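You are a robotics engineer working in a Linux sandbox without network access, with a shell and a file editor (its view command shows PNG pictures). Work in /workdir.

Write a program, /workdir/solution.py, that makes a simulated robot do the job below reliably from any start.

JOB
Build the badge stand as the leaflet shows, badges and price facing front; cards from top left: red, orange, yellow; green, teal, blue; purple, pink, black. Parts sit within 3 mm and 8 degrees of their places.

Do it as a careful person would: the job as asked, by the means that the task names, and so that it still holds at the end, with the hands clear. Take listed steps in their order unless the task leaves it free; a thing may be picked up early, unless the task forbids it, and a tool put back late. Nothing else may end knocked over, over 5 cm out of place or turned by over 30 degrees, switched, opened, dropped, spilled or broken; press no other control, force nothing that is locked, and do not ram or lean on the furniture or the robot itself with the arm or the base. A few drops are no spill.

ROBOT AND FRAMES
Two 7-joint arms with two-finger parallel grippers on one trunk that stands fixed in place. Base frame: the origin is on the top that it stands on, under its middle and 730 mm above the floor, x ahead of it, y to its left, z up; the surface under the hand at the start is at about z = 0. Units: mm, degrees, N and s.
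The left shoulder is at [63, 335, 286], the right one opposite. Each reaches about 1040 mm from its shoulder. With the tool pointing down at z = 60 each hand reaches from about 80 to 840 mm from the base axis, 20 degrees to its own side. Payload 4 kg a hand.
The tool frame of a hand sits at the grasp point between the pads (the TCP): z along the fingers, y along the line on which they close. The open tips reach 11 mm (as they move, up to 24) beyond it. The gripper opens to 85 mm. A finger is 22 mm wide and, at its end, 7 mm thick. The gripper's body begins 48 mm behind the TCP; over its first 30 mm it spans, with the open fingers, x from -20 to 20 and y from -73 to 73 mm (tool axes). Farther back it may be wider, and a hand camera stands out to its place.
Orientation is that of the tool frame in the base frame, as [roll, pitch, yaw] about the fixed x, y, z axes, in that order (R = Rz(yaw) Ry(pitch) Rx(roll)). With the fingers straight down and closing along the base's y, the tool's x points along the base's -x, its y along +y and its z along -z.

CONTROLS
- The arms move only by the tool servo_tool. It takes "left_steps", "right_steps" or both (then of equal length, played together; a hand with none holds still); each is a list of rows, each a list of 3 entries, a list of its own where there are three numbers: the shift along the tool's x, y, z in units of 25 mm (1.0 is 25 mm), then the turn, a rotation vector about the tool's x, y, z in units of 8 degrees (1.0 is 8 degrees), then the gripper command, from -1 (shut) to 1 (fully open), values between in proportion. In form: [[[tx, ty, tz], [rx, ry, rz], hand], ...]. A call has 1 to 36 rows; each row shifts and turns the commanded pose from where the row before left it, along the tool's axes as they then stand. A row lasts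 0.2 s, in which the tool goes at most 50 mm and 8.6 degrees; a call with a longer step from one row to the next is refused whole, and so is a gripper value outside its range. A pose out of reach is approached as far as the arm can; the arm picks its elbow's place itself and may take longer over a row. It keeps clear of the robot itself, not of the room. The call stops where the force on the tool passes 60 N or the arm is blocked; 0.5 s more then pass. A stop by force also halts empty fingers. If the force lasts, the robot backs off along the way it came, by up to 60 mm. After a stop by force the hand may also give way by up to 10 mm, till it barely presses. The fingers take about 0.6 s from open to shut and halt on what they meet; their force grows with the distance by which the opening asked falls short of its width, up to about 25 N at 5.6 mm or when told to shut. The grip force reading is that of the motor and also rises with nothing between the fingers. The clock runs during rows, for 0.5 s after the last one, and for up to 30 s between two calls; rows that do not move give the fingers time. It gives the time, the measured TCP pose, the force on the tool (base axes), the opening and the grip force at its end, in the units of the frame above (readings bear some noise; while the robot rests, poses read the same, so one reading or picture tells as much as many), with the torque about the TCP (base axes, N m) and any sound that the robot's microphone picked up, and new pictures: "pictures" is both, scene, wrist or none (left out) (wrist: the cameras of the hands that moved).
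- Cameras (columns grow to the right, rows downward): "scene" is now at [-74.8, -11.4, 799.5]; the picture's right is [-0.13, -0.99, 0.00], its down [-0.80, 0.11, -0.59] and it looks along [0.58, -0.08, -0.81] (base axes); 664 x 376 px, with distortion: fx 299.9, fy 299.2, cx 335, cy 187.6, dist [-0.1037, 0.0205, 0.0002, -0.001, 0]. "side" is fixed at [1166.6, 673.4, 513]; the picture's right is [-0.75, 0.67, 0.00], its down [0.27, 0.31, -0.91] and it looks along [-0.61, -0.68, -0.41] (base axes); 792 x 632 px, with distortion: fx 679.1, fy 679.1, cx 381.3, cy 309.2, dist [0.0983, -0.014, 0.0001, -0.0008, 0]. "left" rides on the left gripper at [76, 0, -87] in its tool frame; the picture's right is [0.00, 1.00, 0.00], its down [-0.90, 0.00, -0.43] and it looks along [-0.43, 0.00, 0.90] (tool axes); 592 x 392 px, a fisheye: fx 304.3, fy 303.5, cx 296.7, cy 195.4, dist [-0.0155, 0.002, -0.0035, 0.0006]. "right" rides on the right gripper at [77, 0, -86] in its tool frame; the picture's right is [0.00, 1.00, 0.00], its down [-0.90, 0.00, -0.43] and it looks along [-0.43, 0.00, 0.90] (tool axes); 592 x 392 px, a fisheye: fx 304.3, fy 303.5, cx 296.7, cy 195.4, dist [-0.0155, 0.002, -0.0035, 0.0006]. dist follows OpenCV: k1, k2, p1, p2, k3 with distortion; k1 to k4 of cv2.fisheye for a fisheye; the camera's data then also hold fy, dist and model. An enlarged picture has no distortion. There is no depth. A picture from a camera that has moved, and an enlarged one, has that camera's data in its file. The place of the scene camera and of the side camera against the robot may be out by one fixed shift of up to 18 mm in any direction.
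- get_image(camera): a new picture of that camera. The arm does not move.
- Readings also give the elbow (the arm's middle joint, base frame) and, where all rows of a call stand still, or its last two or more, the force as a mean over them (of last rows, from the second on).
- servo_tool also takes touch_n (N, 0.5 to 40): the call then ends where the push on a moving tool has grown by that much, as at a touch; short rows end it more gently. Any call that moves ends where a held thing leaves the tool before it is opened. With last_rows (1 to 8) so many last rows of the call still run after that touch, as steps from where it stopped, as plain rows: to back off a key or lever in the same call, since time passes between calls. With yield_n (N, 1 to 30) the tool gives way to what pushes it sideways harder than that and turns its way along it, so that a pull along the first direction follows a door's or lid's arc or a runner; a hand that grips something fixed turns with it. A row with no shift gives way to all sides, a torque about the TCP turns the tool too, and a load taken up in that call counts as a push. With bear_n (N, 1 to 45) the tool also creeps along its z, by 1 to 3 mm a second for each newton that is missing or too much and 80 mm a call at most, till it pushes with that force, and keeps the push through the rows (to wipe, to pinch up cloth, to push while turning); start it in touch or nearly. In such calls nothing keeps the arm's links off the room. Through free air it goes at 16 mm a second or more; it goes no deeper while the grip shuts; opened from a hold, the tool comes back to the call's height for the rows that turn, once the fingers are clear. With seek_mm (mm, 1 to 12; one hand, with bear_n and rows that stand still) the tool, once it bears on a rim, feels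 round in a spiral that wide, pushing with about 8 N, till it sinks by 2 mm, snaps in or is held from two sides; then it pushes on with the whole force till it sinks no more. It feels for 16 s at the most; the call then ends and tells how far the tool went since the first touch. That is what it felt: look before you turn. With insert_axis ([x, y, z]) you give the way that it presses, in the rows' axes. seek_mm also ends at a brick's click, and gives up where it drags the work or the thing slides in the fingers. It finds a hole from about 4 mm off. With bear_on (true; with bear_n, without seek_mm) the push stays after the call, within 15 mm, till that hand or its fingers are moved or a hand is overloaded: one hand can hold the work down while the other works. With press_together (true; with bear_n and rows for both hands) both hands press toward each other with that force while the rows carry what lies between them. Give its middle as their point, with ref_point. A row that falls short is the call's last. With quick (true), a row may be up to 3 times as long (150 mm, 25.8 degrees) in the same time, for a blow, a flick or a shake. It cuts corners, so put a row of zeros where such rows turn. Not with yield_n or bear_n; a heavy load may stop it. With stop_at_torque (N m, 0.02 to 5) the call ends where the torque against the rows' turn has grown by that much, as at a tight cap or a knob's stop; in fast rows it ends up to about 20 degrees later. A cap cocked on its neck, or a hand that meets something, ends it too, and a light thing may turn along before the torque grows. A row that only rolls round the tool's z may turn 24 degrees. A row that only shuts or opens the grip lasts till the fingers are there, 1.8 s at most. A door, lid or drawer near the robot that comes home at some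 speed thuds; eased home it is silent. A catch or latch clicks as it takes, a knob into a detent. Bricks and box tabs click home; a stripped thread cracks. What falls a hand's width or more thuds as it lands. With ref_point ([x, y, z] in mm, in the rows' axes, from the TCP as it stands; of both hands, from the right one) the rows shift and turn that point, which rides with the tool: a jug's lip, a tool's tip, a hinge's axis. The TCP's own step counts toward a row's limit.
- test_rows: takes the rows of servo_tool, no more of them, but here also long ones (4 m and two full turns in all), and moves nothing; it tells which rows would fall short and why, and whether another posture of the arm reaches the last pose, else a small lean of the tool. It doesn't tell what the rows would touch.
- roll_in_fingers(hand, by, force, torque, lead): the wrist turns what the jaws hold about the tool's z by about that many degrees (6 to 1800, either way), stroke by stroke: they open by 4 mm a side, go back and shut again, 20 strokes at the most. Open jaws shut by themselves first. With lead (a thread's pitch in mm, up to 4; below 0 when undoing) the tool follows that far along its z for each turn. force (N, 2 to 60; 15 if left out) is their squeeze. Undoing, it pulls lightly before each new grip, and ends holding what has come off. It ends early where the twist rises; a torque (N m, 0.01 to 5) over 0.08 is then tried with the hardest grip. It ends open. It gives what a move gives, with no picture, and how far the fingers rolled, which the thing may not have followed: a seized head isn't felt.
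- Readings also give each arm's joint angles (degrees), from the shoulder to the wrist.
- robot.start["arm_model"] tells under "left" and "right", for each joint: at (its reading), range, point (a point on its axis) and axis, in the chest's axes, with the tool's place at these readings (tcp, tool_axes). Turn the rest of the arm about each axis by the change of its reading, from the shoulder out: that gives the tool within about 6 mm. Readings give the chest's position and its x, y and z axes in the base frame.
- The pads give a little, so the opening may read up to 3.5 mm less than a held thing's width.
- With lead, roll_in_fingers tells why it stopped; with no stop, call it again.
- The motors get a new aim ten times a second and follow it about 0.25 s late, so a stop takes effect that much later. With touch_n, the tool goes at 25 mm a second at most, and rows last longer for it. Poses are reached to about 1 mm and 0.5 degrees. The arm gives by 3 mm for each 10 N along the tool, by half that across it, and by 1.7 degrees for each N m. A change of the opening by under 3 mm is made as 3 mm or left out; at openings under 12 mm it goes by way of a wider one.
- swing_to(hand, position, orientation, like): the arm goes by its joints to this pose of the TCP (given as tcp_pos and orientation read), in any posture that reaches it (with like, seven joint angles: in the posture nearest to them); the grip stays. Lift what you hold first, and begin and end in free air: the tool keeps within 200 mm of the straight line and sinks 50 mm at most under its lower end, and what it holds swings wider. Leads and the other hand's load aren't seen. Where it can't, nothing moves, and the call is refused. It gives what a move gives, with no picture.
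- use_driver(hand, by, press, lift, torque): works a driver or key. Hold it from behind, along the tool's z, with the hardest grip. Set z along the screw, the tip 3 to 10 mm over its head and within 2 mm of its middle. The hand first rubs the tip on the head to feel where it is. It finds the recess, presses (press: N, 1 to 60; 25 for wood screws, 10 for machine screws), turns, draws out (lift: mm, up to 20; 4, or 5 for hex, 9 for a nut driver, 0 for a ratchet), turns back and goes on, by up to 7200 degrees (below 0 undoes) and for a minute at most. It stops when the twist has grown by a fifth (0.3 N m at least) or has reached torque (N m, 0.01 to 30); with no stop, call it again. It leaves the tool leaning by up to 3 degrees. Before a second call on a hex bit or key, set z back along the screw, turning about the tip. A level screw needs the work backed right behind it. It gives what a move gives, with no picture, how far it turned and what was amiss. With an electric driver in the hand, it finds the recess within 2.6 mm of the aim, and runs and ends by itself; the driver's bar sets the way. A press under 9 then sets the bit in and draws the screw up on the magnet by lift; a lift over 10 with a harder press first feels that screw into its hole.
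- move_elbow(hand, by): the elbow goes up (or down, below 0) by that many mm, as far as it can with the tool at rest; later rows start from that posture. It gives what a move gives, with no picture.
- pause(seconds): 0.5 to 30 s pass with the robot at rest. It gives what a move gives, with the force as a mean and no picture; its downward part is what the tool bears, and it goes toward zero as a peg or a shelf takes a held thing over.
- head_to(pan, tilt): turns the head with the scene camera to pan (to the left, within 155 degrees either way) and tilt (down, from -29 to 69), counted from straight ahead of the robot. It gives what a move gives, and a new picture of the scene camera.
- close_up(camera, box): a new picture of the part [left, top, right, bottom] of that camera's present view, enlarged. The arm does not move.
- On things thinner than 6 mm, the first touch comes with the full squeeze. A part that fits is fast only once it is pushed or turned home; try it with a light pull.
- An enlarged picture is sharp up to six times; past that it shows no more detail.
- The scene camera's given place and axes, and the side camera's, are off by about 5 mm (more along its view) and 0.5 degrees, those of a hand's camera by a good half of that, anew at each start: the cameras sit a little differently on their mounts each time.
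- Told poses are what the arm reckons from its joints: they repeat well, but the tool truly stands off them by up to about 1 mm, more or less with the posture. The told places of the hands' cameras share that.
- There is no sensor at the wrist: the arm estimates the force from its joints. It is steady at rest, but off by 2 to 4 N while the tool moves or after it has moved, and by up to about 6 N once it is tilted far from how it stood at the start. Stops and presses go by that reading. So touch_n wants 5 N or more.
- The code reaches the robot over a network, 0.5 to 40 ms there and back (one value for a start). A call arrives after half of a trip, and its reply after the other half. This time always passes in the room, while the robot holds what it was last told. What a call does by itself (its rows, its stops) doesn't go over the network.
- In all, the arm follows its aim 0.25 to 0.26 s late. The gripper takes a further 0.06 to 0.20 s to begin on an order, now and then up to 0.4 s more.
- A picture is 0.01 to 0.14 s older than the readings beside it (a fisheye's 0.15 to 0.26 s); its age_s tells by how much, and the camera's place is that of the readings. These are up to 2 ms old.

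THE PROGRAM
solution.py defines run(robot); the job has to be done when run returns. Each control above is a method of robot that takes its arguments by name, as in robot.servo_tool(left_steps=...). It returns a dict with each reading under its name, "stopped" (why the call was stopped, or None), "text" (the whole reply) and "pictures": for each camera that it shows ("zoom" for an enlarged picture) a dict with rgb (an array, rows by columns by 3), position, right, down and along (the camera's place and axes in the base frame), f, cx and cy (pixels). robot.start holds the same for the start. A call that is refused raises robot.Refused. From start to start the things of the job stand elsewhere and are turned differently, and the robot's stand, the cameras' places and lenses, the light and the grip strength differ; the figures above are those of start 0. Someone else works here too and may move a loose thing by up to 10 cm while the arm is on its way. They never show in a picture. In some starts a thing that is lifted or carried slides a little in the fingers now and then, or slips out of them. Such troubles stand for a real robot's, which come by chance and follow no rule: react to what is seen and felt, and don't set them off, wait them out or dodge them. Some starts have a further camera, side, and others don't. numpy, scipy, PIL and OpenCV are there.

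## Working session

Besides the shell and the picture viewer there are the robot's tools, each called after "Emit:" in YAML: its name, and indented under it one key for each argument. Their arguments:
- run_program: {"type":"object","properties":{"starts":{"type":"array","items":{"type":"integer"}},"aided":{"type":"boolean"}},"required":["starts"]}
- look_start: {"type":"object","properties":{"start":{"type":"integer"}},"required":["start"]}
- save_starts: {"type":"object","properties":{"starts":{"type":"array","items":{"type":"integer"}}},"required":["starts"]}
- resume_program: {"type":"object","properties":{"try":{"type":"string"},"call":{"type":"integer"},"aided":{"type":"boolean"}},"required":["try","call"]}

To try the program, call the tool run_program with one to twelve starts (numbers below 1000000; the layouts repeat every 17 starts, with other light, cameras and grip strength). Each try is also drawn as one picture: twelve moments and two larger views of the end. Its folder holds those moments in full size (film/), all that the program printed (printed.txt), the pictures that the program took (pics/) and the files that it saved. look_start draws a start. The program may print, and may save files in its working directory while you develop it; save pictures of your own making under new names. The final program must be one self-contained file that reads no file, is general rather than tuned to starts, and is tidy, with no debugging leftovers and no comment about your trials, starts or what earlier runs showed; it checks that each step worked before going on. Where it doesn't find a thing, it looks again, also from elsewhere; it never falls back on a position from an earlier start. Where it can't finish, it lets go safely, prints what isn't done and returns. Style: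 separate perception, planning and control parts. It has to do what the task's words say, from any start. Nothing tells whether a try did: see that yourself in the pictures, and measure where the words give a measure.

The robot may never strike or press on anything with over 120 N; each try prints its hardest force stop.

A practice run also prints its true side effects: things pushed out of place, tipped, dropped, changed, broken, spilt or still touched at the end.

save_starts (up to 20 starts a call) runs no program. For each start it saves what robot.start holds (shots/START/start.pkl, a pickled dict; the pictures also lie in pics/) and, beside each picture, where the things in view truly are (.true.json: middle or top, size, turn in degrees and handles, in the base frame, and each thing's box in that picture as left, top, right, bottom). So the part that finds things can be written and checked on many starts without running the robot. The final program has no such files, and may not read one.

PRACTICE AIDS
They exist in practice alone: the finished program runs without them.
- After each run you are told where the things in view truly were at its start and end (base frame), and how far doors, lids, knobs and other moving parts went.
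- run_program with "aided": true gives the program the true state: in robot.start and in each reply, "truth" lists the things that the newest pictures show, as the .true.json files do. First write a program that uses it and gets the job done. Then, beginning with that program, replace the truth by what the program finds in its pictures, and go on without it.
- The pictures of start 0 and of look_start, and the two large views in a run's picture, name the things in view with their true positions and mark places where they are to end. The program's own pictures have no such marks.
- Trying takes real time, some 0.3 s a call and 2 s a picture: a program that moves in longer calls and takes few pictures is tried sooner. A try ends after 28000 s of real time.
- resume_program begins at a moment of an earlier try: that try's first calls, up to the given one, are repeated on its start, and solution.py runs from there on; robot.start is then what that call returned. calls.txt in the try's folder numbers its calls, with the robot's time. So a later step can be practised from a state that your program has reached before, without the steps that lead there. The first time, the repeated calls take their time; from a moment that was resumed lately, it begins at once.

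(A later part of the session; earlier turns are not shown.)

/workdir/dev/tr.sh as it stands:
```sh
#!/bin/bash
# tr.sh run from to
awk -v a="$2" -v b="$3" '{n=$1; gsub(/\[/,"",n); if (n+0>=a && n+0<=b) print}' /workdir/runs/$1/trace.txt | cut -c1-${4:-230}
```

```bash
cd /workdir && grep -E "DROP|FOUND|UNSEEN|text:|SHOVE|HANDED|DIG|DUG|HOME|LEANBACK|SITS False|REVIEW|TROUBLE in (travel|post|pick|install|rescue)" runs/033_start95/trace.txt | cut -c1-190 | head -42
```

```text
[341 t=581]  LEANBACK purple card
[374 t=630]  DROP black card [609.89 174.55 190.79]
[375 t=631]   text: heard: thud
[403 t=719]  FOUND black card [674.21 141.86  26.53] x [-0.13  0.99 -0.  ] z [ 0.87  0.11 -0.48] TRUE stepped cheek [561.0, 113.0, 66.0] yaw 180.0 tilt 0 z [18.0, 113.0]
[403 t=719]  REVIEW
[406 t=726]   SITS False teal card [ 0.5  -0.35 -0.43 -6.72  0.03  0.11]
[406 t=726]  UNSEEN teal card [560.46  14.16 117.56] x [ 0.  1. -0.] z [-0.  0.  1.] TRUE teal badge card [565.0, 15.0, 118.0] yaw 90.0 tilt 6 z [83.0, 153.0]
[406 t=726]  REVIEWED False
[406 t=726]  UNSEEN teal card [560.46  14.16 117.56] x [ 0.  1. -0.] z [-0.  0.  1.] TRUE teal badge card [565.0, 15.0, 118.0] yaw 90.0 tilt 6 z [83.0, 153.0]
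[406 t=726]  UNSEEN teal card [560.46  14.16 117.56] x [ 0.  1. -0.] z [-0.  0.  1.] TRUE teal badge card [565.0, 15.0, 118.0] yaw 90.0 tilt 6 z [83.0, 153.0]
[433 t=822]   HANDED True right [ 0.    0.   82.76] [ 0.  0. -1.] w 1.6 F [-1.1  0.  -2. ]
[481 t=928]  FOUND teal card [563.7   15.09 117.97] x [ 0.  1. -0.] z [0.1  0.   0.99] TRUE teal badge card [565.0, 15.0, 118.0] yaw 90.0 tilt 6 z [83.0, 153.0]
[481 t=928]  REVIEW
[496 t=966]  REVIEWED True
[554 t=1081]  DROP header [ 565.81 -263.83  263.89]
[555 t=1083]   text: heard: thud
[587 t=1201]  FOUND header [ 577.05 -270.49   20.44] x [-0.92 -0.39 -0.  ] z [ 0.39 -0.92  0.  ] TRUE header sign [577.0, -269.0, 20.0] yaw -157.0 tilt 90 z [9.0, 31.0]
[608 t=1248]   HANDED True left [45.   -0.   40.28] [ 0.  0. -1.] w 22.0 F [-0.4  1.9  1.5]
[638 t=1279]   SITS False header [ 1.92  0.88 -0.14  0.13 -0.08 -0.48]
[638 t=1279] TROUBLE in install Mislaid the header does not seem to sit right
[729 t=1635]  UNSEEN header [514.53  15.35 216.67] x [0.01 1.   0.  ] z [ 0. -0.  1.] TRUE header sign [515.0, 15.0, 217.0] yaw -91.0 tilt 0 z [196.0, 238.0]
[764 t=1768]  FOUND header [715.5   16.92  35.16] x [ 0.01 -1.   -0.  ] z [-1.   -0.01  0.01] TRUE header sign [715.0, 17.0, 34.0] yaw -90.0 tilt 90 z [23.0, 45.0]
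[764 t=1768]  REVIEW
[780 t=1806]   SITS False red card [ 1.08  0.06  0.41 -0.09  0.08  0.18]
[920 t=2287]   text: left hand out of reach, approached as far as the arm can: row 14 (row 14: the arm would meet the other arm; short by 3.0 mm and 2.0 degrees)
[922 t=2288]   text: left hand out of reach, approached as far as the arm can: row 1 (row 1: the arm would meet the other arm; short by 4.0 mm and 3.0 degrees)
[933 t=2318]  UNSEEN red card [518.05 -47.46 147.52] x [ 0.01  1.   -0.  ] z [0.1  0.   0.99] TRUE red badge card [550.0, -46.0, 111.0] yaw 88.0 tilt 102 z [100.0, 122.0]
[933 t=2318]   SITS False orange card [ 0.95  0.39  0.46 -0.17 -0.03  0.25]
[1061 t=2759]  UNSEEN orange card [518.26  14.34 147.51] x [ 0.01  1.   -0.  ] z [ 0.1  -0.    0.99] TRUE drilled rail [517.0, 17.0, 122.0] yaw -91.0 tilt 95 z [106.0, 138.0]
[1061 t=2759]   SITS False yellow card [ 0.75  0.64  0.56 -0.22 -0.28  0.39]
[1123 t=2968]  FOUND yellow card [635.03  90.94   7.22] x [-1.    0.    0.01] z [ 0.  1. -0.] TRUE dowel post [654.0, 129.0, 44.0] yaw 97.0 tilt 127 z [7.0, 81.0]
[1123 t=2968]   SITS False green card [-0.33 -0.48  0.48 -0.84  0.06 -0.08]
[1274 t=3532]  UNSEEN green card [563.88 -47.12 118.25] x [ 0.  1. -0.] z [0.1  0.   0.99] TRUE red badge card [550.0, -46.0, 111.0] yaw 88.0 tilt 102 z [100.0, 122.0]
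[1274 t=3532]   SITS False teal card [-0.56  0.08  0.43 -0.68  0.06 -0.15]
[1393 t=3958]  UNSEEN teal card [563.54  14.65 118.24] x [ 0.  1. -0.] z [0.1  0.   0.99] TRUE orange badge card [551.0, 16.0, 113.0] yaw 88.0 tilt 102 z [102.0, 124.0]
[1393 t=3958]   SITS False blue card [-0.99  0.24  0.43 -0.46 -0.05 -0.29]
[1505 t=4370]  FOUND blue card [592.34  76.91 109.44] x [0. 1. 0.] z [ 0.82 -0.    0.57] TRUE blue badge card [593.0, 77.0, 108.0] yaw 90.0 tilt 55 z [85.0, 130.0]
[1505 t=4370]   SITS False purple card [-1.12 -0.05  0.24  0.29 -0.02 -0.14]
[1635 t=4803]  UNSEEN purple card [609.53 -48.24  88.07] x [ 0.  1. -0.] z [0.11 0.   0.99] TRUE purple badge card [612.0, -48.0, 88.0] yaw 90.0 tilt 7 z [52.0, 123.0]
[1635 t=4803]   SITS False pink card [-0.77  0.16  0.33  0.43  0.05  0.16]
[1746 t=5228]  UNSEEN pink card [609.57  14.15  88.11] x [-0.  1. -0.] z [0.11 0.   0.99] TRUE teal badge card [593.0, 15.0, 107.0] yaw 90.0 tilt 56 z [85.0, 130.0]
[1746 t=5228]   SITS False black card [-1.   -0.05  0.16  0.17  0.07 -0.02]
```

```bash
cd /workdir && grep -h -A1 "plausible 2 " runs/02[2-9]*/trace.txt runs/03[0-9]*/trace.txt | grep plausible | sed -E 's/\([^)]*\)//g' | cut -c1-100 | awk '{print $5,$6,$7,$8}' | tr '\n' ';'; echo; dev/tr.sh 033_start95 375 407 260 | grep -vE "fit[0-9]|err True|SITS True" | head -30; dev/tr.sh 033_start95 630 700 300 | grep -vE "ELBOW" | head -30
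```

```text
57/0.80 2/0.58 43/0.67 5/0.60;-31/0.09 -31/0.09 -34/0.11 -33/0.11;0/0.00 0/0.00 12/0.61 -7/0.32;56/0.77 2/0.57 43/0.67 6/0.60;59/0.86 -5/0.52 43/0.73 -3/0.54;23/0.85 28/0.82 12/0.82 23/0.84;47/0.82 43/0.78 11/0.78 15/0.82;51/0.75 -3/0.53 38/0.62 2/0.58;57/0.81 -2/0.55 41/0.66 2/0.59;37/0.91 15/0.47 15/0.47 5/0.91;44/0.77 27/0.75 26/0.75 13/0.77;56/0.83 -0/0.58 50/0.78 1/0.58;66/0.84 5/0.59 50/0.69 7/0.62;46/0.79 22/0.78 30/0.62 19/0.81;44/0.68 7/0.61 56/0.75 8/0.60;47/0.75 1/0.57 40/0.63 8/0.60;63/0.83 3/0.58 48/0.69 6/0.61;18/0.84 20/0.76 20/0.76 18/0.84;46/0.74 -1/0.54 37/0.65 1/0.56;70/0.84 13/0.67 57/0.75 13/0.67;58/0.81 2/0.58 45/0.69 6/0.62;64/0.83 -2/0.53 57/0.78 5/0.59;63/0.74 21/0.85 52/0.66 22/0.87;64/0.84 9/0.64 52/0.72 11/0.66;69/0.87 14/0.68 58/0.77 15/0.69;70/0.85 11/0.82 51/0.69 10/0.81;55/0.83 3/0.59 48/0.73 8/0.60;60/0.82 4/0.60 47/0.68 7/0.63;61/0.83 7/0.63 50/0.71 9/0.65;59/0.81 5/0.60 47/0.68 6/0.62;60/0.82 5/0.61 48/0.69 8/0.64;61/0.75 19/0.84 46/0.64 21/0.85;51/0.72 0/0.55 39/0.60 6/0.60;60/0.76 17/0.85 46/0.64 16/0.86;48/0.70 -4/0.52 36/0.59 0/0.56;59/0.79 12/0.65 55/0.74 11/0.64;47/0.83 6/0.57 31/0.65 11/0.68;57/0.80 1/0.58 43/0.67 4/0.60;63/0.85 5/0.61 52/0.75 7/0.63;52/0.80 0/0.57 42/0.69 1/0.59;44/0.76 -3/0.55 37/0.66 -3/0.55;44/0.88 18/0.87 31/0.63 19/0.88;57/0.84 1/0.58 46/0.72 2/0.59;38/0.66 -5/0.52 30/0.57 -7/0.50;52/0.85 -5/0.52 39/0.66 -5/0.51;63/0.84 6/0.61 48/0.70 9/0.64;57/0.80 5/0.61 45/0.69 6/0.62;49/0.82 -6/0.51 37/0.67 -3/0.54;36/0.86 18/0.86 24/0.66 6/0.83;37/0.71 4/0.67 35/0.67 5/0.71;42/0.76 26/0.75 24/0.75 11/0.76;
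[375 t=631]   text: heard: thud
[375 t=631]  LOOKING for black card [608.85 174.55 155.81] lost375
[378 t=637]   ELBOW left [  41.   11.   44.  120.  -40.   34. -119.] [   5.   10.    0.  118.  -23.   29. -137.]
[378 t=637]   call left stop: out of reach pos [501.  237.7 232.3] F [-0.5  0.4 -0.3] w 85.2
[391 t=657]    plausible 7 -6/0.41 -28/0.31 -1/0.44 -29/0.29 -13/0.37 -17/0.35 -36/0.23 -27/0.25
[391 t=657]    plausible 7 (151, 0.75, [674.0, 142.0, 27.0]) (146, 0.72, [674.0, 142.0, 27.0]) (146, 0.72, [674.0, 142.0, 27.0]) -21/0.46 146/0.72 -23/0.45 151/0.75 -20/0.46 146/0.72 -52/0.29 49/0.40 -71/0.30 49/0.40 46/0.39 -77/0.30
[403 t=719]    plausible 5 (140, 0.77, [674.0, 142.0, 27.0]) (134, 0.75, [674.0, 142.0, 27.0]) (7, 0.52, [674.0, 142.0, 27.0]) 140/0.77 1/0.50 134/0.75 7/0.52
[403 t=719]   wayup True [674.21 141.86  26.53] y [0.48 0.06 0.88] z [ 0.87  0.11 -0.48]
[403 t=719]  FOUND black card [674.21 141.86  26.53] x [-0.13  0.99 -0.  ] z [ 0.87  0.11 -0.48] TRUE stepped cheek [561.0, 113.0, 66.0] yaw 180.0 tilt 0 z [18.0, 113.0]
[403 t=719]  REVIEW
[404 t=723]   ELBOW left [ 26.  20.  50.  85. -15.  83. -65.] [ -9.  16.   0.  83.  -0.  81. -81.]
[404 t=723]   call left stop: out of reach pos [479.4 399.3 329.8] F [-2.1  2.3  0.6] w 85.2
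[406 t=726]   NOREACH left 1
[406 t=726]   NOREACH left 1
[406 t=726]   NOREACH left 1
[406 t=726]   NOREACH right 1
[406 t=726]   NOREACH right 1
[406 t=726]   SITS False teal card [ 0.5  -0.35 -0.43 -6.72  0.03  0.11]
[406 t=726]  LOOKING for teal card [560.46  14.14  82.56] lost406
[406 t=726]   NOREACH left 1
[406 t=726]   NOREACH left 1
[406 t=726]   NOREACH left 1
[406 t=726]   NOREACH left 1
[406 t=726]   NOREACH left 1
[406 t=726]   NOREACH right 1
[406 t=726]   NOREACH right 1
[406 t=726]   NOREACH left 1
[406 t=726]   NOREACH left 1
[406 t=726]   NOREACH left 1
[406 t=726]   NOREACH left 1
[630 t=1270]   fit239 header s=0.73/438 x=0.72 z=0.74 m=146 d=[ 0.07  0.08  0.05  0.    0.02 -0.04] | dowel s=0.62/34 x=0.62 z=0.50 m=8 | dowel s=0.63/31 x=0.63 z=0.50 m=7 st=[-1.13  0.19 -0.39] st=[ 0.56 -0.55 -0.15] st=[-0.41 -0.06 -0.23]
[630 t=1270]   fit240 header s=0.73/438 x=0.72 z=0.74 m=146 d=[ 0.1   0.09  0.06  0.    0.02 -0.04] | dowel s=0.62/34 x=0.62 z=0.50 m=8 | dowel s=0.63/31 x=0.63 z=0.50 m=7 st=[-1.12  0.19 -0.4 ] st=[ 0.59 -0.53 -0.12] st=[-0.41 -0.04 -0.2 ]
[630 t=1270]   fit241 header s=0.73/438 x=0.72 z=0.74 m=146 d=[ 0.06  0.09  3.87  0.    0.03 -0.03] | dowel s=0.62/34 x=0.62 z=0.50 m=8 | dowel s=0.64/31 x=0.64 z=0.50 m=8 st=[-1.12  0.14 -0.29] st=[ 0.6  -0.68 -0.09] st=[-0.41 -0.18 -0.16]
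[630 t=1270]    err True 6 [-0.26 -0.86  4.04 -0.07  0.2   0.13]
[631 t=1275]   pressed 0 True [  0.2    0.24 -15.93   0.03   0.    -0.37] F [-0.7  1.   2.9]
[638 t=1279]   fit242 header s=0.74/271 x=0.81 z=0.72 m=92 d=[ 0.68  0.23 -0.14  0.13 -0.08 -0.37] | dowel s=0.65/10 x=0.65 z=0.50 m=3 | dowel s=0.71/7 x=0.71 z=0.50 m=3 st=[-0.79 -0.45 -0.39] st=[-0.23  0.15  0.32]
[638 t=1279]   fit243 header s=0.74/269 x=0.81 z=0.73 m=92 d=[ 0.85  0.32 -3.02  0.13 -0.13 -0.37] | dowel s=0.65/10 x=0.65 z=0.50 m=3 | dowel s=0.70/7 x=0.70 z=0.50 m=3 st=[-0.71 -0.25 -0.46] st=[-0.2   0.15  0.4 ]
[638 t=1279]    err True 4 [  1.92   0.88 -16.14   0.13  -0.08  -0.48]
[638 t=1279]   SITS False header [ 1.92  0.88 -0.14  0.13 -0.08 -0.48]
[638 t=1279] TROUBLE in install Mislaid the header does not seem to sit right
[638 t=1279]  LOOKING for header [514.48  15.35 195.67] lost638
[656 t=1328]    plausible 7 313/0.73 -534/0.07 308/0.72
[656 t=1328]    plausible 7 -214/0.22 -224/0.22 -254/0.19 -291/0.15 -240/0.20 -248/0.19 -118/0.24 0/0.00 -245/0.20 -152/0.26 -248/0.19 -171/0.25
[659 t=1369]   call left stop: out of reach pos [480.6 400.1 330.9] F [-0.3  0.1  1.2] w 85.2
[675 t=1410]    plausible 7 11/0.67 -563/0.05 12/0.69
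[675 t=1410]    plausible 7 -349/0.18 -348/0.19 -305/0.21 -195/0.27 -308/0.18 -291/0.22 -151/0.26 -430/0.13 -200/0.25 -365/0.17 -109/0.31 -145/0.30
[687 t=1461]   NOREACH right 1
[687 t=1461]    plausible 6 28/0.76 -5/0.25 28/0.76
[687 t=1461]    plausible 6 -246/0.17 -295/0.17 -223/0.16 -133/0.28 -176/0.23 -127/0.13 -117/0.15 -302/0.08 -206/0.21 -148/0.24 -184/0.22 -225/0.11
```

```bash
cd /workdir && ls && wc -l src/*.py && cat dev/build.sh && ls dev runs | head -100
```

```text
dev
pics
runs
shots
solution.py
src
src_014
src_015
src_017
src_022
src_029
src_031
src_v1
start0
trace.txt
   122 src/a_geom.py
   249 src/b2_parts.py
   179 src/b_shape.py
    98 src/c2_search.py
   125 src/c2b_cloud.py
   277 src/c3_find.py
   234 src/c_fit.py
   105 src/d_kin.py
   565 src/e_plan.py
   176 src/f_control.py
   502 src/g_job.py
  2632 total
#!/bin/bash
cd /workdir; cat $(ls src/*.py | sort -t/ -k2,2 | python3 -c "
import sys
o='a_geom b_shape b2_parts c_fit c2_search c2b_cloud c3_find d_kin e_plan f_control g_job'.split()
have=set(l.strip() for l in sys.stdin)
print(' '.join(f'src/{n}.py' for n in o if f'src/{n}.py' in have))") "$@" > solution.py
dev:
bench.py
build.sh
cmp.py
dims.py
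dims2.py
drops.py
e1.py
e2.py
e3.py
e4.py
ed.py
falls.py
falls2.py
gaps.py
lib0.py
lib1.py
mont.py
rec.py
refit.py
resume.py
show_rec.py
snap.py
stat.py
t_cloud.py
t_find.py
t_find2.py
t_find3.py
t_grip2.py
t_hold.py
t_leaf.py
t_plan.py
t_rec.py
t_resc.py
t_x.py
tr.sh
trace.py
unused.py
viz.py
x_cheek.py
x_edge.py
x_grip.py
x_near.py

runs:
002_start0
003_start0
004_start0
005_start0
006_start0
007_start13
007_start14
007_start15
007_start7
008_start0
009_start0
009_start1
009_start15
009_start4
010_start0
010_start1
010_start13
010_start14
010_start15
010_start2
010_start3
010_start4
010_start5
010_start7
011_start0
011_start10
011_start11
011_start12
011_start4
011_start6
011_start8
011_start9
012_start1
013_start0
013_start1
013_start12
013_start13
013_start14
013_start16
013_start2
013_start20
013_start3
013_start4
013_start5
013_start8
014_start17
014_start18
014_start19
014_start21
014_start22
014_start23
014_start24
014_start26
014_start28
014_start30
```

```bash
cd /workdir && cat src/c3_find.py
```

```text
REGION = ((200, -480), (930, 480))
STANCE_DOUBT = (1.0, 1.0, 1.0, 0.12, 0.12, 0.12)
LOOSE_IN_HOLDER = (2, 2, 0.5, 1.5, 0.3, 2)
LOOSE_ON_TABLE = (3, 2, 4, 1, 1, 1)
SLIGHTLY_OFF = (2.5, 2, 2.5, 3, 1.5, 1.5)
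SITTING_HIGH = (0.5, 0.5, 2.2, 0, 1, 0)
BORNE_OUT = 0.5
PLAIN = 0.6
PRINT_CONTRAST = 0.055
CARD_TINTS = {
    "red": (0.81, 0.31, 0.3), "orange": (1.05, 0.63, 0.34), "yellow": (1.08, 0.94, 0.38),
    "green": (0.43, 0.66, 0.44), "teal": (0.3, 0.61, 0.65), "blue": (0.32, 0.45, 0.74),
    "purple": (0.52, 0.39, 0.66), "pink": (1.02, 0.69, 0.82), "black": (0.26, 0.26, 0.27),
}


Trial = collections.namedtuple("Trial", "merit grade shown poses")


def patch(xs, ys, zs):
    return np.array(list(itertools.product(xs, ys, zs)), float)


def in_view(body, points, face, picture, others):
    """Where these points of one of the body's faces lie in the picture, and which of them it shows."""
    points, eye = apply(body.pose, points), picture.pose[:3, 3]
    uv = picture.project(points)
    keep = picture.holds(uv) & (unit(eye - points) @ body.pose[:3, :3] @ face > 0.3)
    for other in [o for o in others if o is not body] + picture.screens:
        keep &= ~hidden(points, eye, other, 1.5)
    return uv, keep


def colours_at(body, points, face, picture, others):
    uv, keep = in_view(body, points, face, picture, others)
    return picture.sample(uv[keep]) + 3 if keep.any() else np.zeros((0, 3))


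def print_on(kind, sheet, side, picture, others):
    """From 1 to -1, how plainly the band of print shows on the front (side -1) or back of a sheet; 0 if out of view."""
    width, front, _ = np.abs(sheet.shape.corners[:8]).max(0)
    xs, zs = np.arange(7 - width, width - 7, 0.7), np.arange(*kind.printed, 0.7)
    uv, keep = in_view(sheet, patch(xs, [side * front], zs), side * Y, picture, others)
    keep = ndimage.binary_erosion(keep.reshape(len(xs), -1), iterations=3, border_value=1)
    if keep.mean() < 0.35:
        return 0.0
    face = np.log(picture.sample(uv) + 20).reshape(*keep.shape, 3)
    detail = np.abs(cv2.GaussianBlur(face, (0, 0), 0.8) - cv2.GaussianBlur(face, (0, 0), 2.4)).max(-1)
    return float(np.tanh(2 * math.log(np.percentile(detail[keep], 92) / PRINT_CONTRAST + 1e-6)))


def has_colour(sheet, colour, pictures, others):
    """Whether the sheet's rim shows that colour, allowing for light and shade."""
    width, front, top = np.abs(sheet.shape.corners[:8]).max(0)
    seen = np.vstack([colours_at(sheet, patch(np.linspace(5 - width, width - 5, 12), [side * front], (3.5, top - 3.5)),
                                 side * Y, picture, others) for side in (-1, 1) for picture in pictures])
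    return not len(seen) or resembles(np.median(seen, 0), colour)


def is_drilled(rail, pictures, others):
    """Whether the rail's top is dark where the dowel holes would be."""
    ratios = []
    for picture, end in itertools.product(pictures, (-1, 1)):
        hole = colours_at(rail, patch(end * POST_HOLE + vec(-2, 2), (-2, 2), [22]), Z, picture, others)
        wood = colours_at(rail, patch(end * vec(97, 101), (-5, 5), [22]), Z, picture, others)
        if len(hole) and len(wood):
            ratios.append(np.median(hole) / np.median(wood))
    return bool(ratios) and np.median(ratios) < 0.68


def find_base(pictures, mounts):
    """Finds the base and, since it lies level on the mat, how the hand cameras sit on their mounts."""
    rest = shift(z=MAT_TOP + BASE_SIZE[2])
    for at in Survey(pictures, *REGION).candidates(BASE.landmarks, rest, range(0, 360, 2), 3):
        base = Part(BASE, at)
        for mount in mounts:
            mount.pose = np.eye(4)
        free = {base: (5, 5, 0.3, 0.05, 0.05, 1.5), **{mount: (4, 4, 7, 0.4, 0.4, 0.4) for mount in mounts}}
        if Fit(pictures, [base], free, starts=48).support(base) > 0.65:
            return base
    return None


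def calibrate(base, pictures, mounts):
    free = {base: (2, 2, 0.2, 0.03, 0.03, 0.5), **{mount: (3, 3, 3, 0.3, 0.3, 0.3) for mount in mounts}}
    free.update({picture.stance: (0.4, 0.4, 0.4, 0.04, 0.04, 0.04) for picture in pictures})
    Fit(pictures, [base], free, starts=6)
    base.anchor = base.pose


def locate(kind, count, pictures, known, rest, yaws, spread, area=lambda survey: True):
    """Up to `count` things of that kind that the pictures bear out, clear of what is known."""
    trials = []
    survey = Survey(pictures, *REGION, known)
    for at in survey.candidates(kind.landmarks, rest, yaws, 2 * count + 8, area(survey)):
        group = [Part(kind, at)]
        group += group[0].holders
        if clearance(group, known) > (2 if kind.holder else -3):
            fit = Fit(pictures, group, dict.fromkeys(group, spread), known, starts=8)
            shown = [fit.shown(body) for body in group]
            trials.append((np.dot(shown, [fit.support(body) for body in group]) / (sum(shown) + 20), group))
    found, taken = [], []
    for support, group in sorted(trials, key=lambda trial: -trial[0]):
        if support > 0.38 and len(found) < count and clearance(group, taken) > 1:
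            found.append(group[0])
            taken += group
    return found


def unjammed(part, at, others):
    """The pose, slid along the part's length or height to where it sinks least into other things."""
    slides = [at @ shift(*by * axis) for by in sorted(range(-15, 16, 3), key=abs) for axis in (X, Z)]
    return max(slides, key=lambda T: clearance([part.moved(T)], others, -1.5))


def try_pose(pictures, part, carriers, guess, spread, scene, starts):
    """Fits the part from one guess: its merit, how plainly all is there, and the poses of the part and its carriers."""
    stances = {picture.stance: picture.stance.pose for picture in pictures}
    trials = [part.moved(guess), *(carrier.moved(carrier.anchor) for carrier in carriers)]
    free = dict(zip(trials, [spread, *(carrier.kind.play for carrier in carriers)]))
    others = scene.bodies(part, *carriers)
    fit = Fit(pictures, trials, {**free, **dict.fromkeys(stances, STANCE_DOUBT)}, others, starts)
    grade = min([fit.grade(trials[0]), *(fit.support(trial) + 0.25 for trial in trials[1:])])
    merit = sum(map(fit.merit, trials))
    if part.kind.printed and not carriers:
        merit -= 8 * sum(side * print_on(part.kind, trials[0], side, picture, others)
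                         for side in (-1, 1) for picture in pictures)
    for stance, given in stances.items():
        stance.pose = given
    return Trial(merit, grade, fit.shown(trials[0]), [trial.pose for trial in trials])


def weakness(trial):
    """Ranks fits at different places; many edges that only half agree do not make a strong one."""
    return 0.15 * trial.shown - trial.merit


def plausible(pictures, part, guesses, scene):
    """The fits from these guesses that the pictures bear out and that are clear of other things, best first."""
    trials, others, solid = [], scene.bodies(part), scene.bodies(part, *part.holders)
    for guess in guesses:
        trial = try_pose(pictures, part, (), guess, SLIGHTLY_OFF, scene, 12)
        there = part.moved(trial.poses[0])
        if trial.grade > BORNE_OUT and trial.shown > 25 and clearance([there], solid) > -12 and \
                (part.colour is None or has_colour(there, part.colour, pictures, others)):
            trials.append(trial)
    return sorted(trials, key=weakness)


def measure(pictures, part, carriers, guesses, scene):
    """Measures the part against what carries it; tells whether the pictures show it.

    Each guess is a pose and how unsure it is; the first stands unless another is plainly better.
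    """
    best = None
    for tried, (guess, spread) in enumerate(guesses):
        if tried == 3 and best.grade > 0.7 and best is first:
            break
        trial = try_pose(pictures, part, carriers, guess, spread, scene, 32)
        if best is None:
            best = first = trial
        elif trial.merit > max(best.merit, first.merit + 3 + 0.025 * trial.shown):
            best = trial
    for body, at in zip([part, *carriers], best.poses if best.grade > BORNE_OUT else []):
        body.pose = at
    return best.grade > BORNE_OUT


class Scene:
    """The base, the parts and whatever else stands on the table."""

    def __init__(self, base, pictures):
        self.base = base
        self.parts = []
        self.mistaken = []
        self.missing = set()
        self.mat = Survey(pictures, *REGION, [base]).mat(base)
        self.ground = [self.mat, Body("table", block((-200, -1000, -40), (1200, 1000, 0)), np.eye(4))]
        self.fixtures = locate(LEAFLET, 1, pictures, [base], shift(z=3) @ turn(X, -29), range(56, 126, 2),
                               (5, 3, 2, 2, 0.2, 1), lambda survey: ~self.mat.covers(survey.grid))

    def bodies(self, *without):
        holders = [holder for part in self.parts for holder in part.holders]
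        return [body for body in (self.base, *self.parts, *holders, *self.fixtures)
                if body not in without and body not in self.missing]

    def landing(self, points, part):
        """For each point, the spot just over whatever else lies below it."""
        bounds = [body.bounds() for body in self.bodies(part) + self.ground]
        return np.array([vec(x, y, 12 + max([0, *(high[2] for low, high in bounds
                                                  if low[0] < x < high[0] and low[1] < y < high[1] and low[2] < z)]))
                         for x, y, z in points])

    def of(self, *kinds):
        return [part for part in self.parts if part.kind in kinds]

    def lacking(self, *kinds):
        return sum(KIT[kind] for kind in kinds or KIT) - len(self.of(*kinds or KIT))

    def search(self, pictures):
        """Adds the parts that are still lacking, as far as the pictures show them."""
        for kinds, step, span in (((HEADER,), 1.5, 180), ((RAIL, DRILLED), 1.5, 180), ((CHEEK,), 3, 360),
                                  ((POST,), 360, 360), ((CARD,), 6, 180), ((SLATE,), 6, 180)):
            kind, count = kinds[0], self.lacking(*kinds)
            if count <= 0:
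                continue
            known = self.bodies() + [part for part in self.mistaken if part.kind is kind]
            for part in locate(kind, count, pictures, known, shift(z=MAT_TOP), np.arange(0, span, step),
                               LOOSE_IN_HOLDER if kind.holder else LOOSE_ON_TABLE,
                               lambda survey: kind.holder is None or self.mat.covers(survey.grid)):
                if kind is RAIL and is_drilled(part, pictures, self.bodies()):
                    part = Part(DRILLED, part.pose)
                if self.lacking(part.kind) > 0:
                    self.parts.append(part)

    def suspects(self, part, pictures, usual, centre):
        """Poses, likeliest first, where the pictures may show a mislaid part: its usual ones or any near the centre."""
        usual = usual + [T @ cock for T in usual[-2:] for cock in part.kind.cocks[::3]]
        trials = plausible(pictures, part, usual, self)
        yield from (trial.poses[0] for trial in trials[:1] if trial.grade > 0.7)
        known, low, high = self.bodies(part), centre * (1, 1, 0) - (210, 210, 20), centre * (1, 1, 0) + (210, 210, 190)
        anyhow = list(itertools.islice(EdgeCloud(pictures, low, high, known, part.colour).candidates(part.shape), 80))
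        anyhow = distinct([*(unjammed(part, T, known) for T in anyhow[:3]), *anyhow], part.shape)
        supports = self.bodies(part, *self.fixtures) + self.ground
        guesses = [T for T in anyhow if abs(clearance([part.moved(T)], supports)) < 7][:13]
        survey = Survey(pictures, low[:2], high[:2], self.bodies(part, self.base))
        for ground in (self.mat, self.base):
            rest = shift(z=ground.bounds()[1][2] + part.shape.corners[:, 1].max()) @ turn(X, -90)
            guesses += survey.candidates(part.shape.probes(-1000 * Y), rest, np.arange(0, 180, 2), 3,
                                         ground.covers(survey.grid))
        sides = part.kind.flips[:2 if part.kind.printed else 1]
        trials += plausible(pictures, part, [T @ side for T in guesses for side in sides], self)
        yield from (trial.poses[0] for trial in sorted(trials, key=weakness))

    def confirm(self, part, pictures):
        """Finds exactly how a part lies, and which way up; tells whether the close-ups show it plainly."""
        guesses = [part.pose @ flip for flip in part.kind.flips]
        guesses += [levelled(part.pose) @ cock for cock in part.kind.cocks if tilt_of(part.pose) < 15]
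        trials = [trial for trial in plausible(pictures, part, guesses, self)[:1] if trial.grade > PLAIN]
        for trial in trials:
            part.pose = trial.poses[0]
            if isinstance(part.shape, Rod):
                ends = sorted(apply(part.pose, [0 * Z, POST_LENGTH * Z]), key=lambda end: end[2])
                part.pose = spanning(*ends) @ turn(Y, 90) @ shift(*-part.kind.middle)
        return bool(trials)

    def inspect(self, sheet, picture):
        """Takes a close look at a card or the slate: whether it is one, which way its print faces, and its tint."""
        group, others = [sheet, *sheet.holders], self.bodies(sheet)
        if apply(inv(sheet.pose), picture.pose[:3, 3])[1] > 0:
            for body in group:
                body.pose = body.pose @ turn(Z, 180)
        fit = Fit([picture], group, dict.fromkeys(group, LOOSE_IN_HOLDER), others)
        if fit.shown(sheet) > 25 and fit.support(sheet) < 0.35:
            self.parts.remove(sheet)
            self.mistaken.append(sheet)
            return
        width, front, top = np.abs(sheet.shape.corners[:8]).max(0)
        rim = colours_at(sheet, patch(np.linspace(6 - width, width - 6, 12), [-front], top - vec(2.5, 3.5, 4.5)),
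                         -Y, picture, others)
        face = colours_at(sheet, patch(np.linspace(6 - width, width - 6, 45), [-front], top - np.arange(7, 22)),
                          -Y, picture, others)
        if len(rim) >= 30 and len(face) >= 550 and print_on(sheet.kind, sheet, -1, picture, others) > 0.3:
            sheet.colour = np.median(rim, 0)
            lighter = (face / sheet.colour).max(1)
            sheet.tint = sheet.colour / np.median(face[lighter >= np.percentile(lighter, 88)], 0)
            sheet.pose = levelled(sheet.pose) @ turn(X, sheet.kind.slump)

    def name_cards(self):
        """Gives each card the colour name that suits its tint, using each name once."""
        cards = self.of(CARD)
        seen, known = np.log([card.tint + 0.1 for card in cards]), np.log(np.array([*CARD_TINTS.values()]) + 0.1)
        seen += known.mean(0) - seen.mean(0)
        for card, name in zip(*linear_sum_assignment(((seen[:, None] - known) ** 2).sum(-1))):
            cards[card].name = f"{[*CARD_TINTS][name]} card"
```

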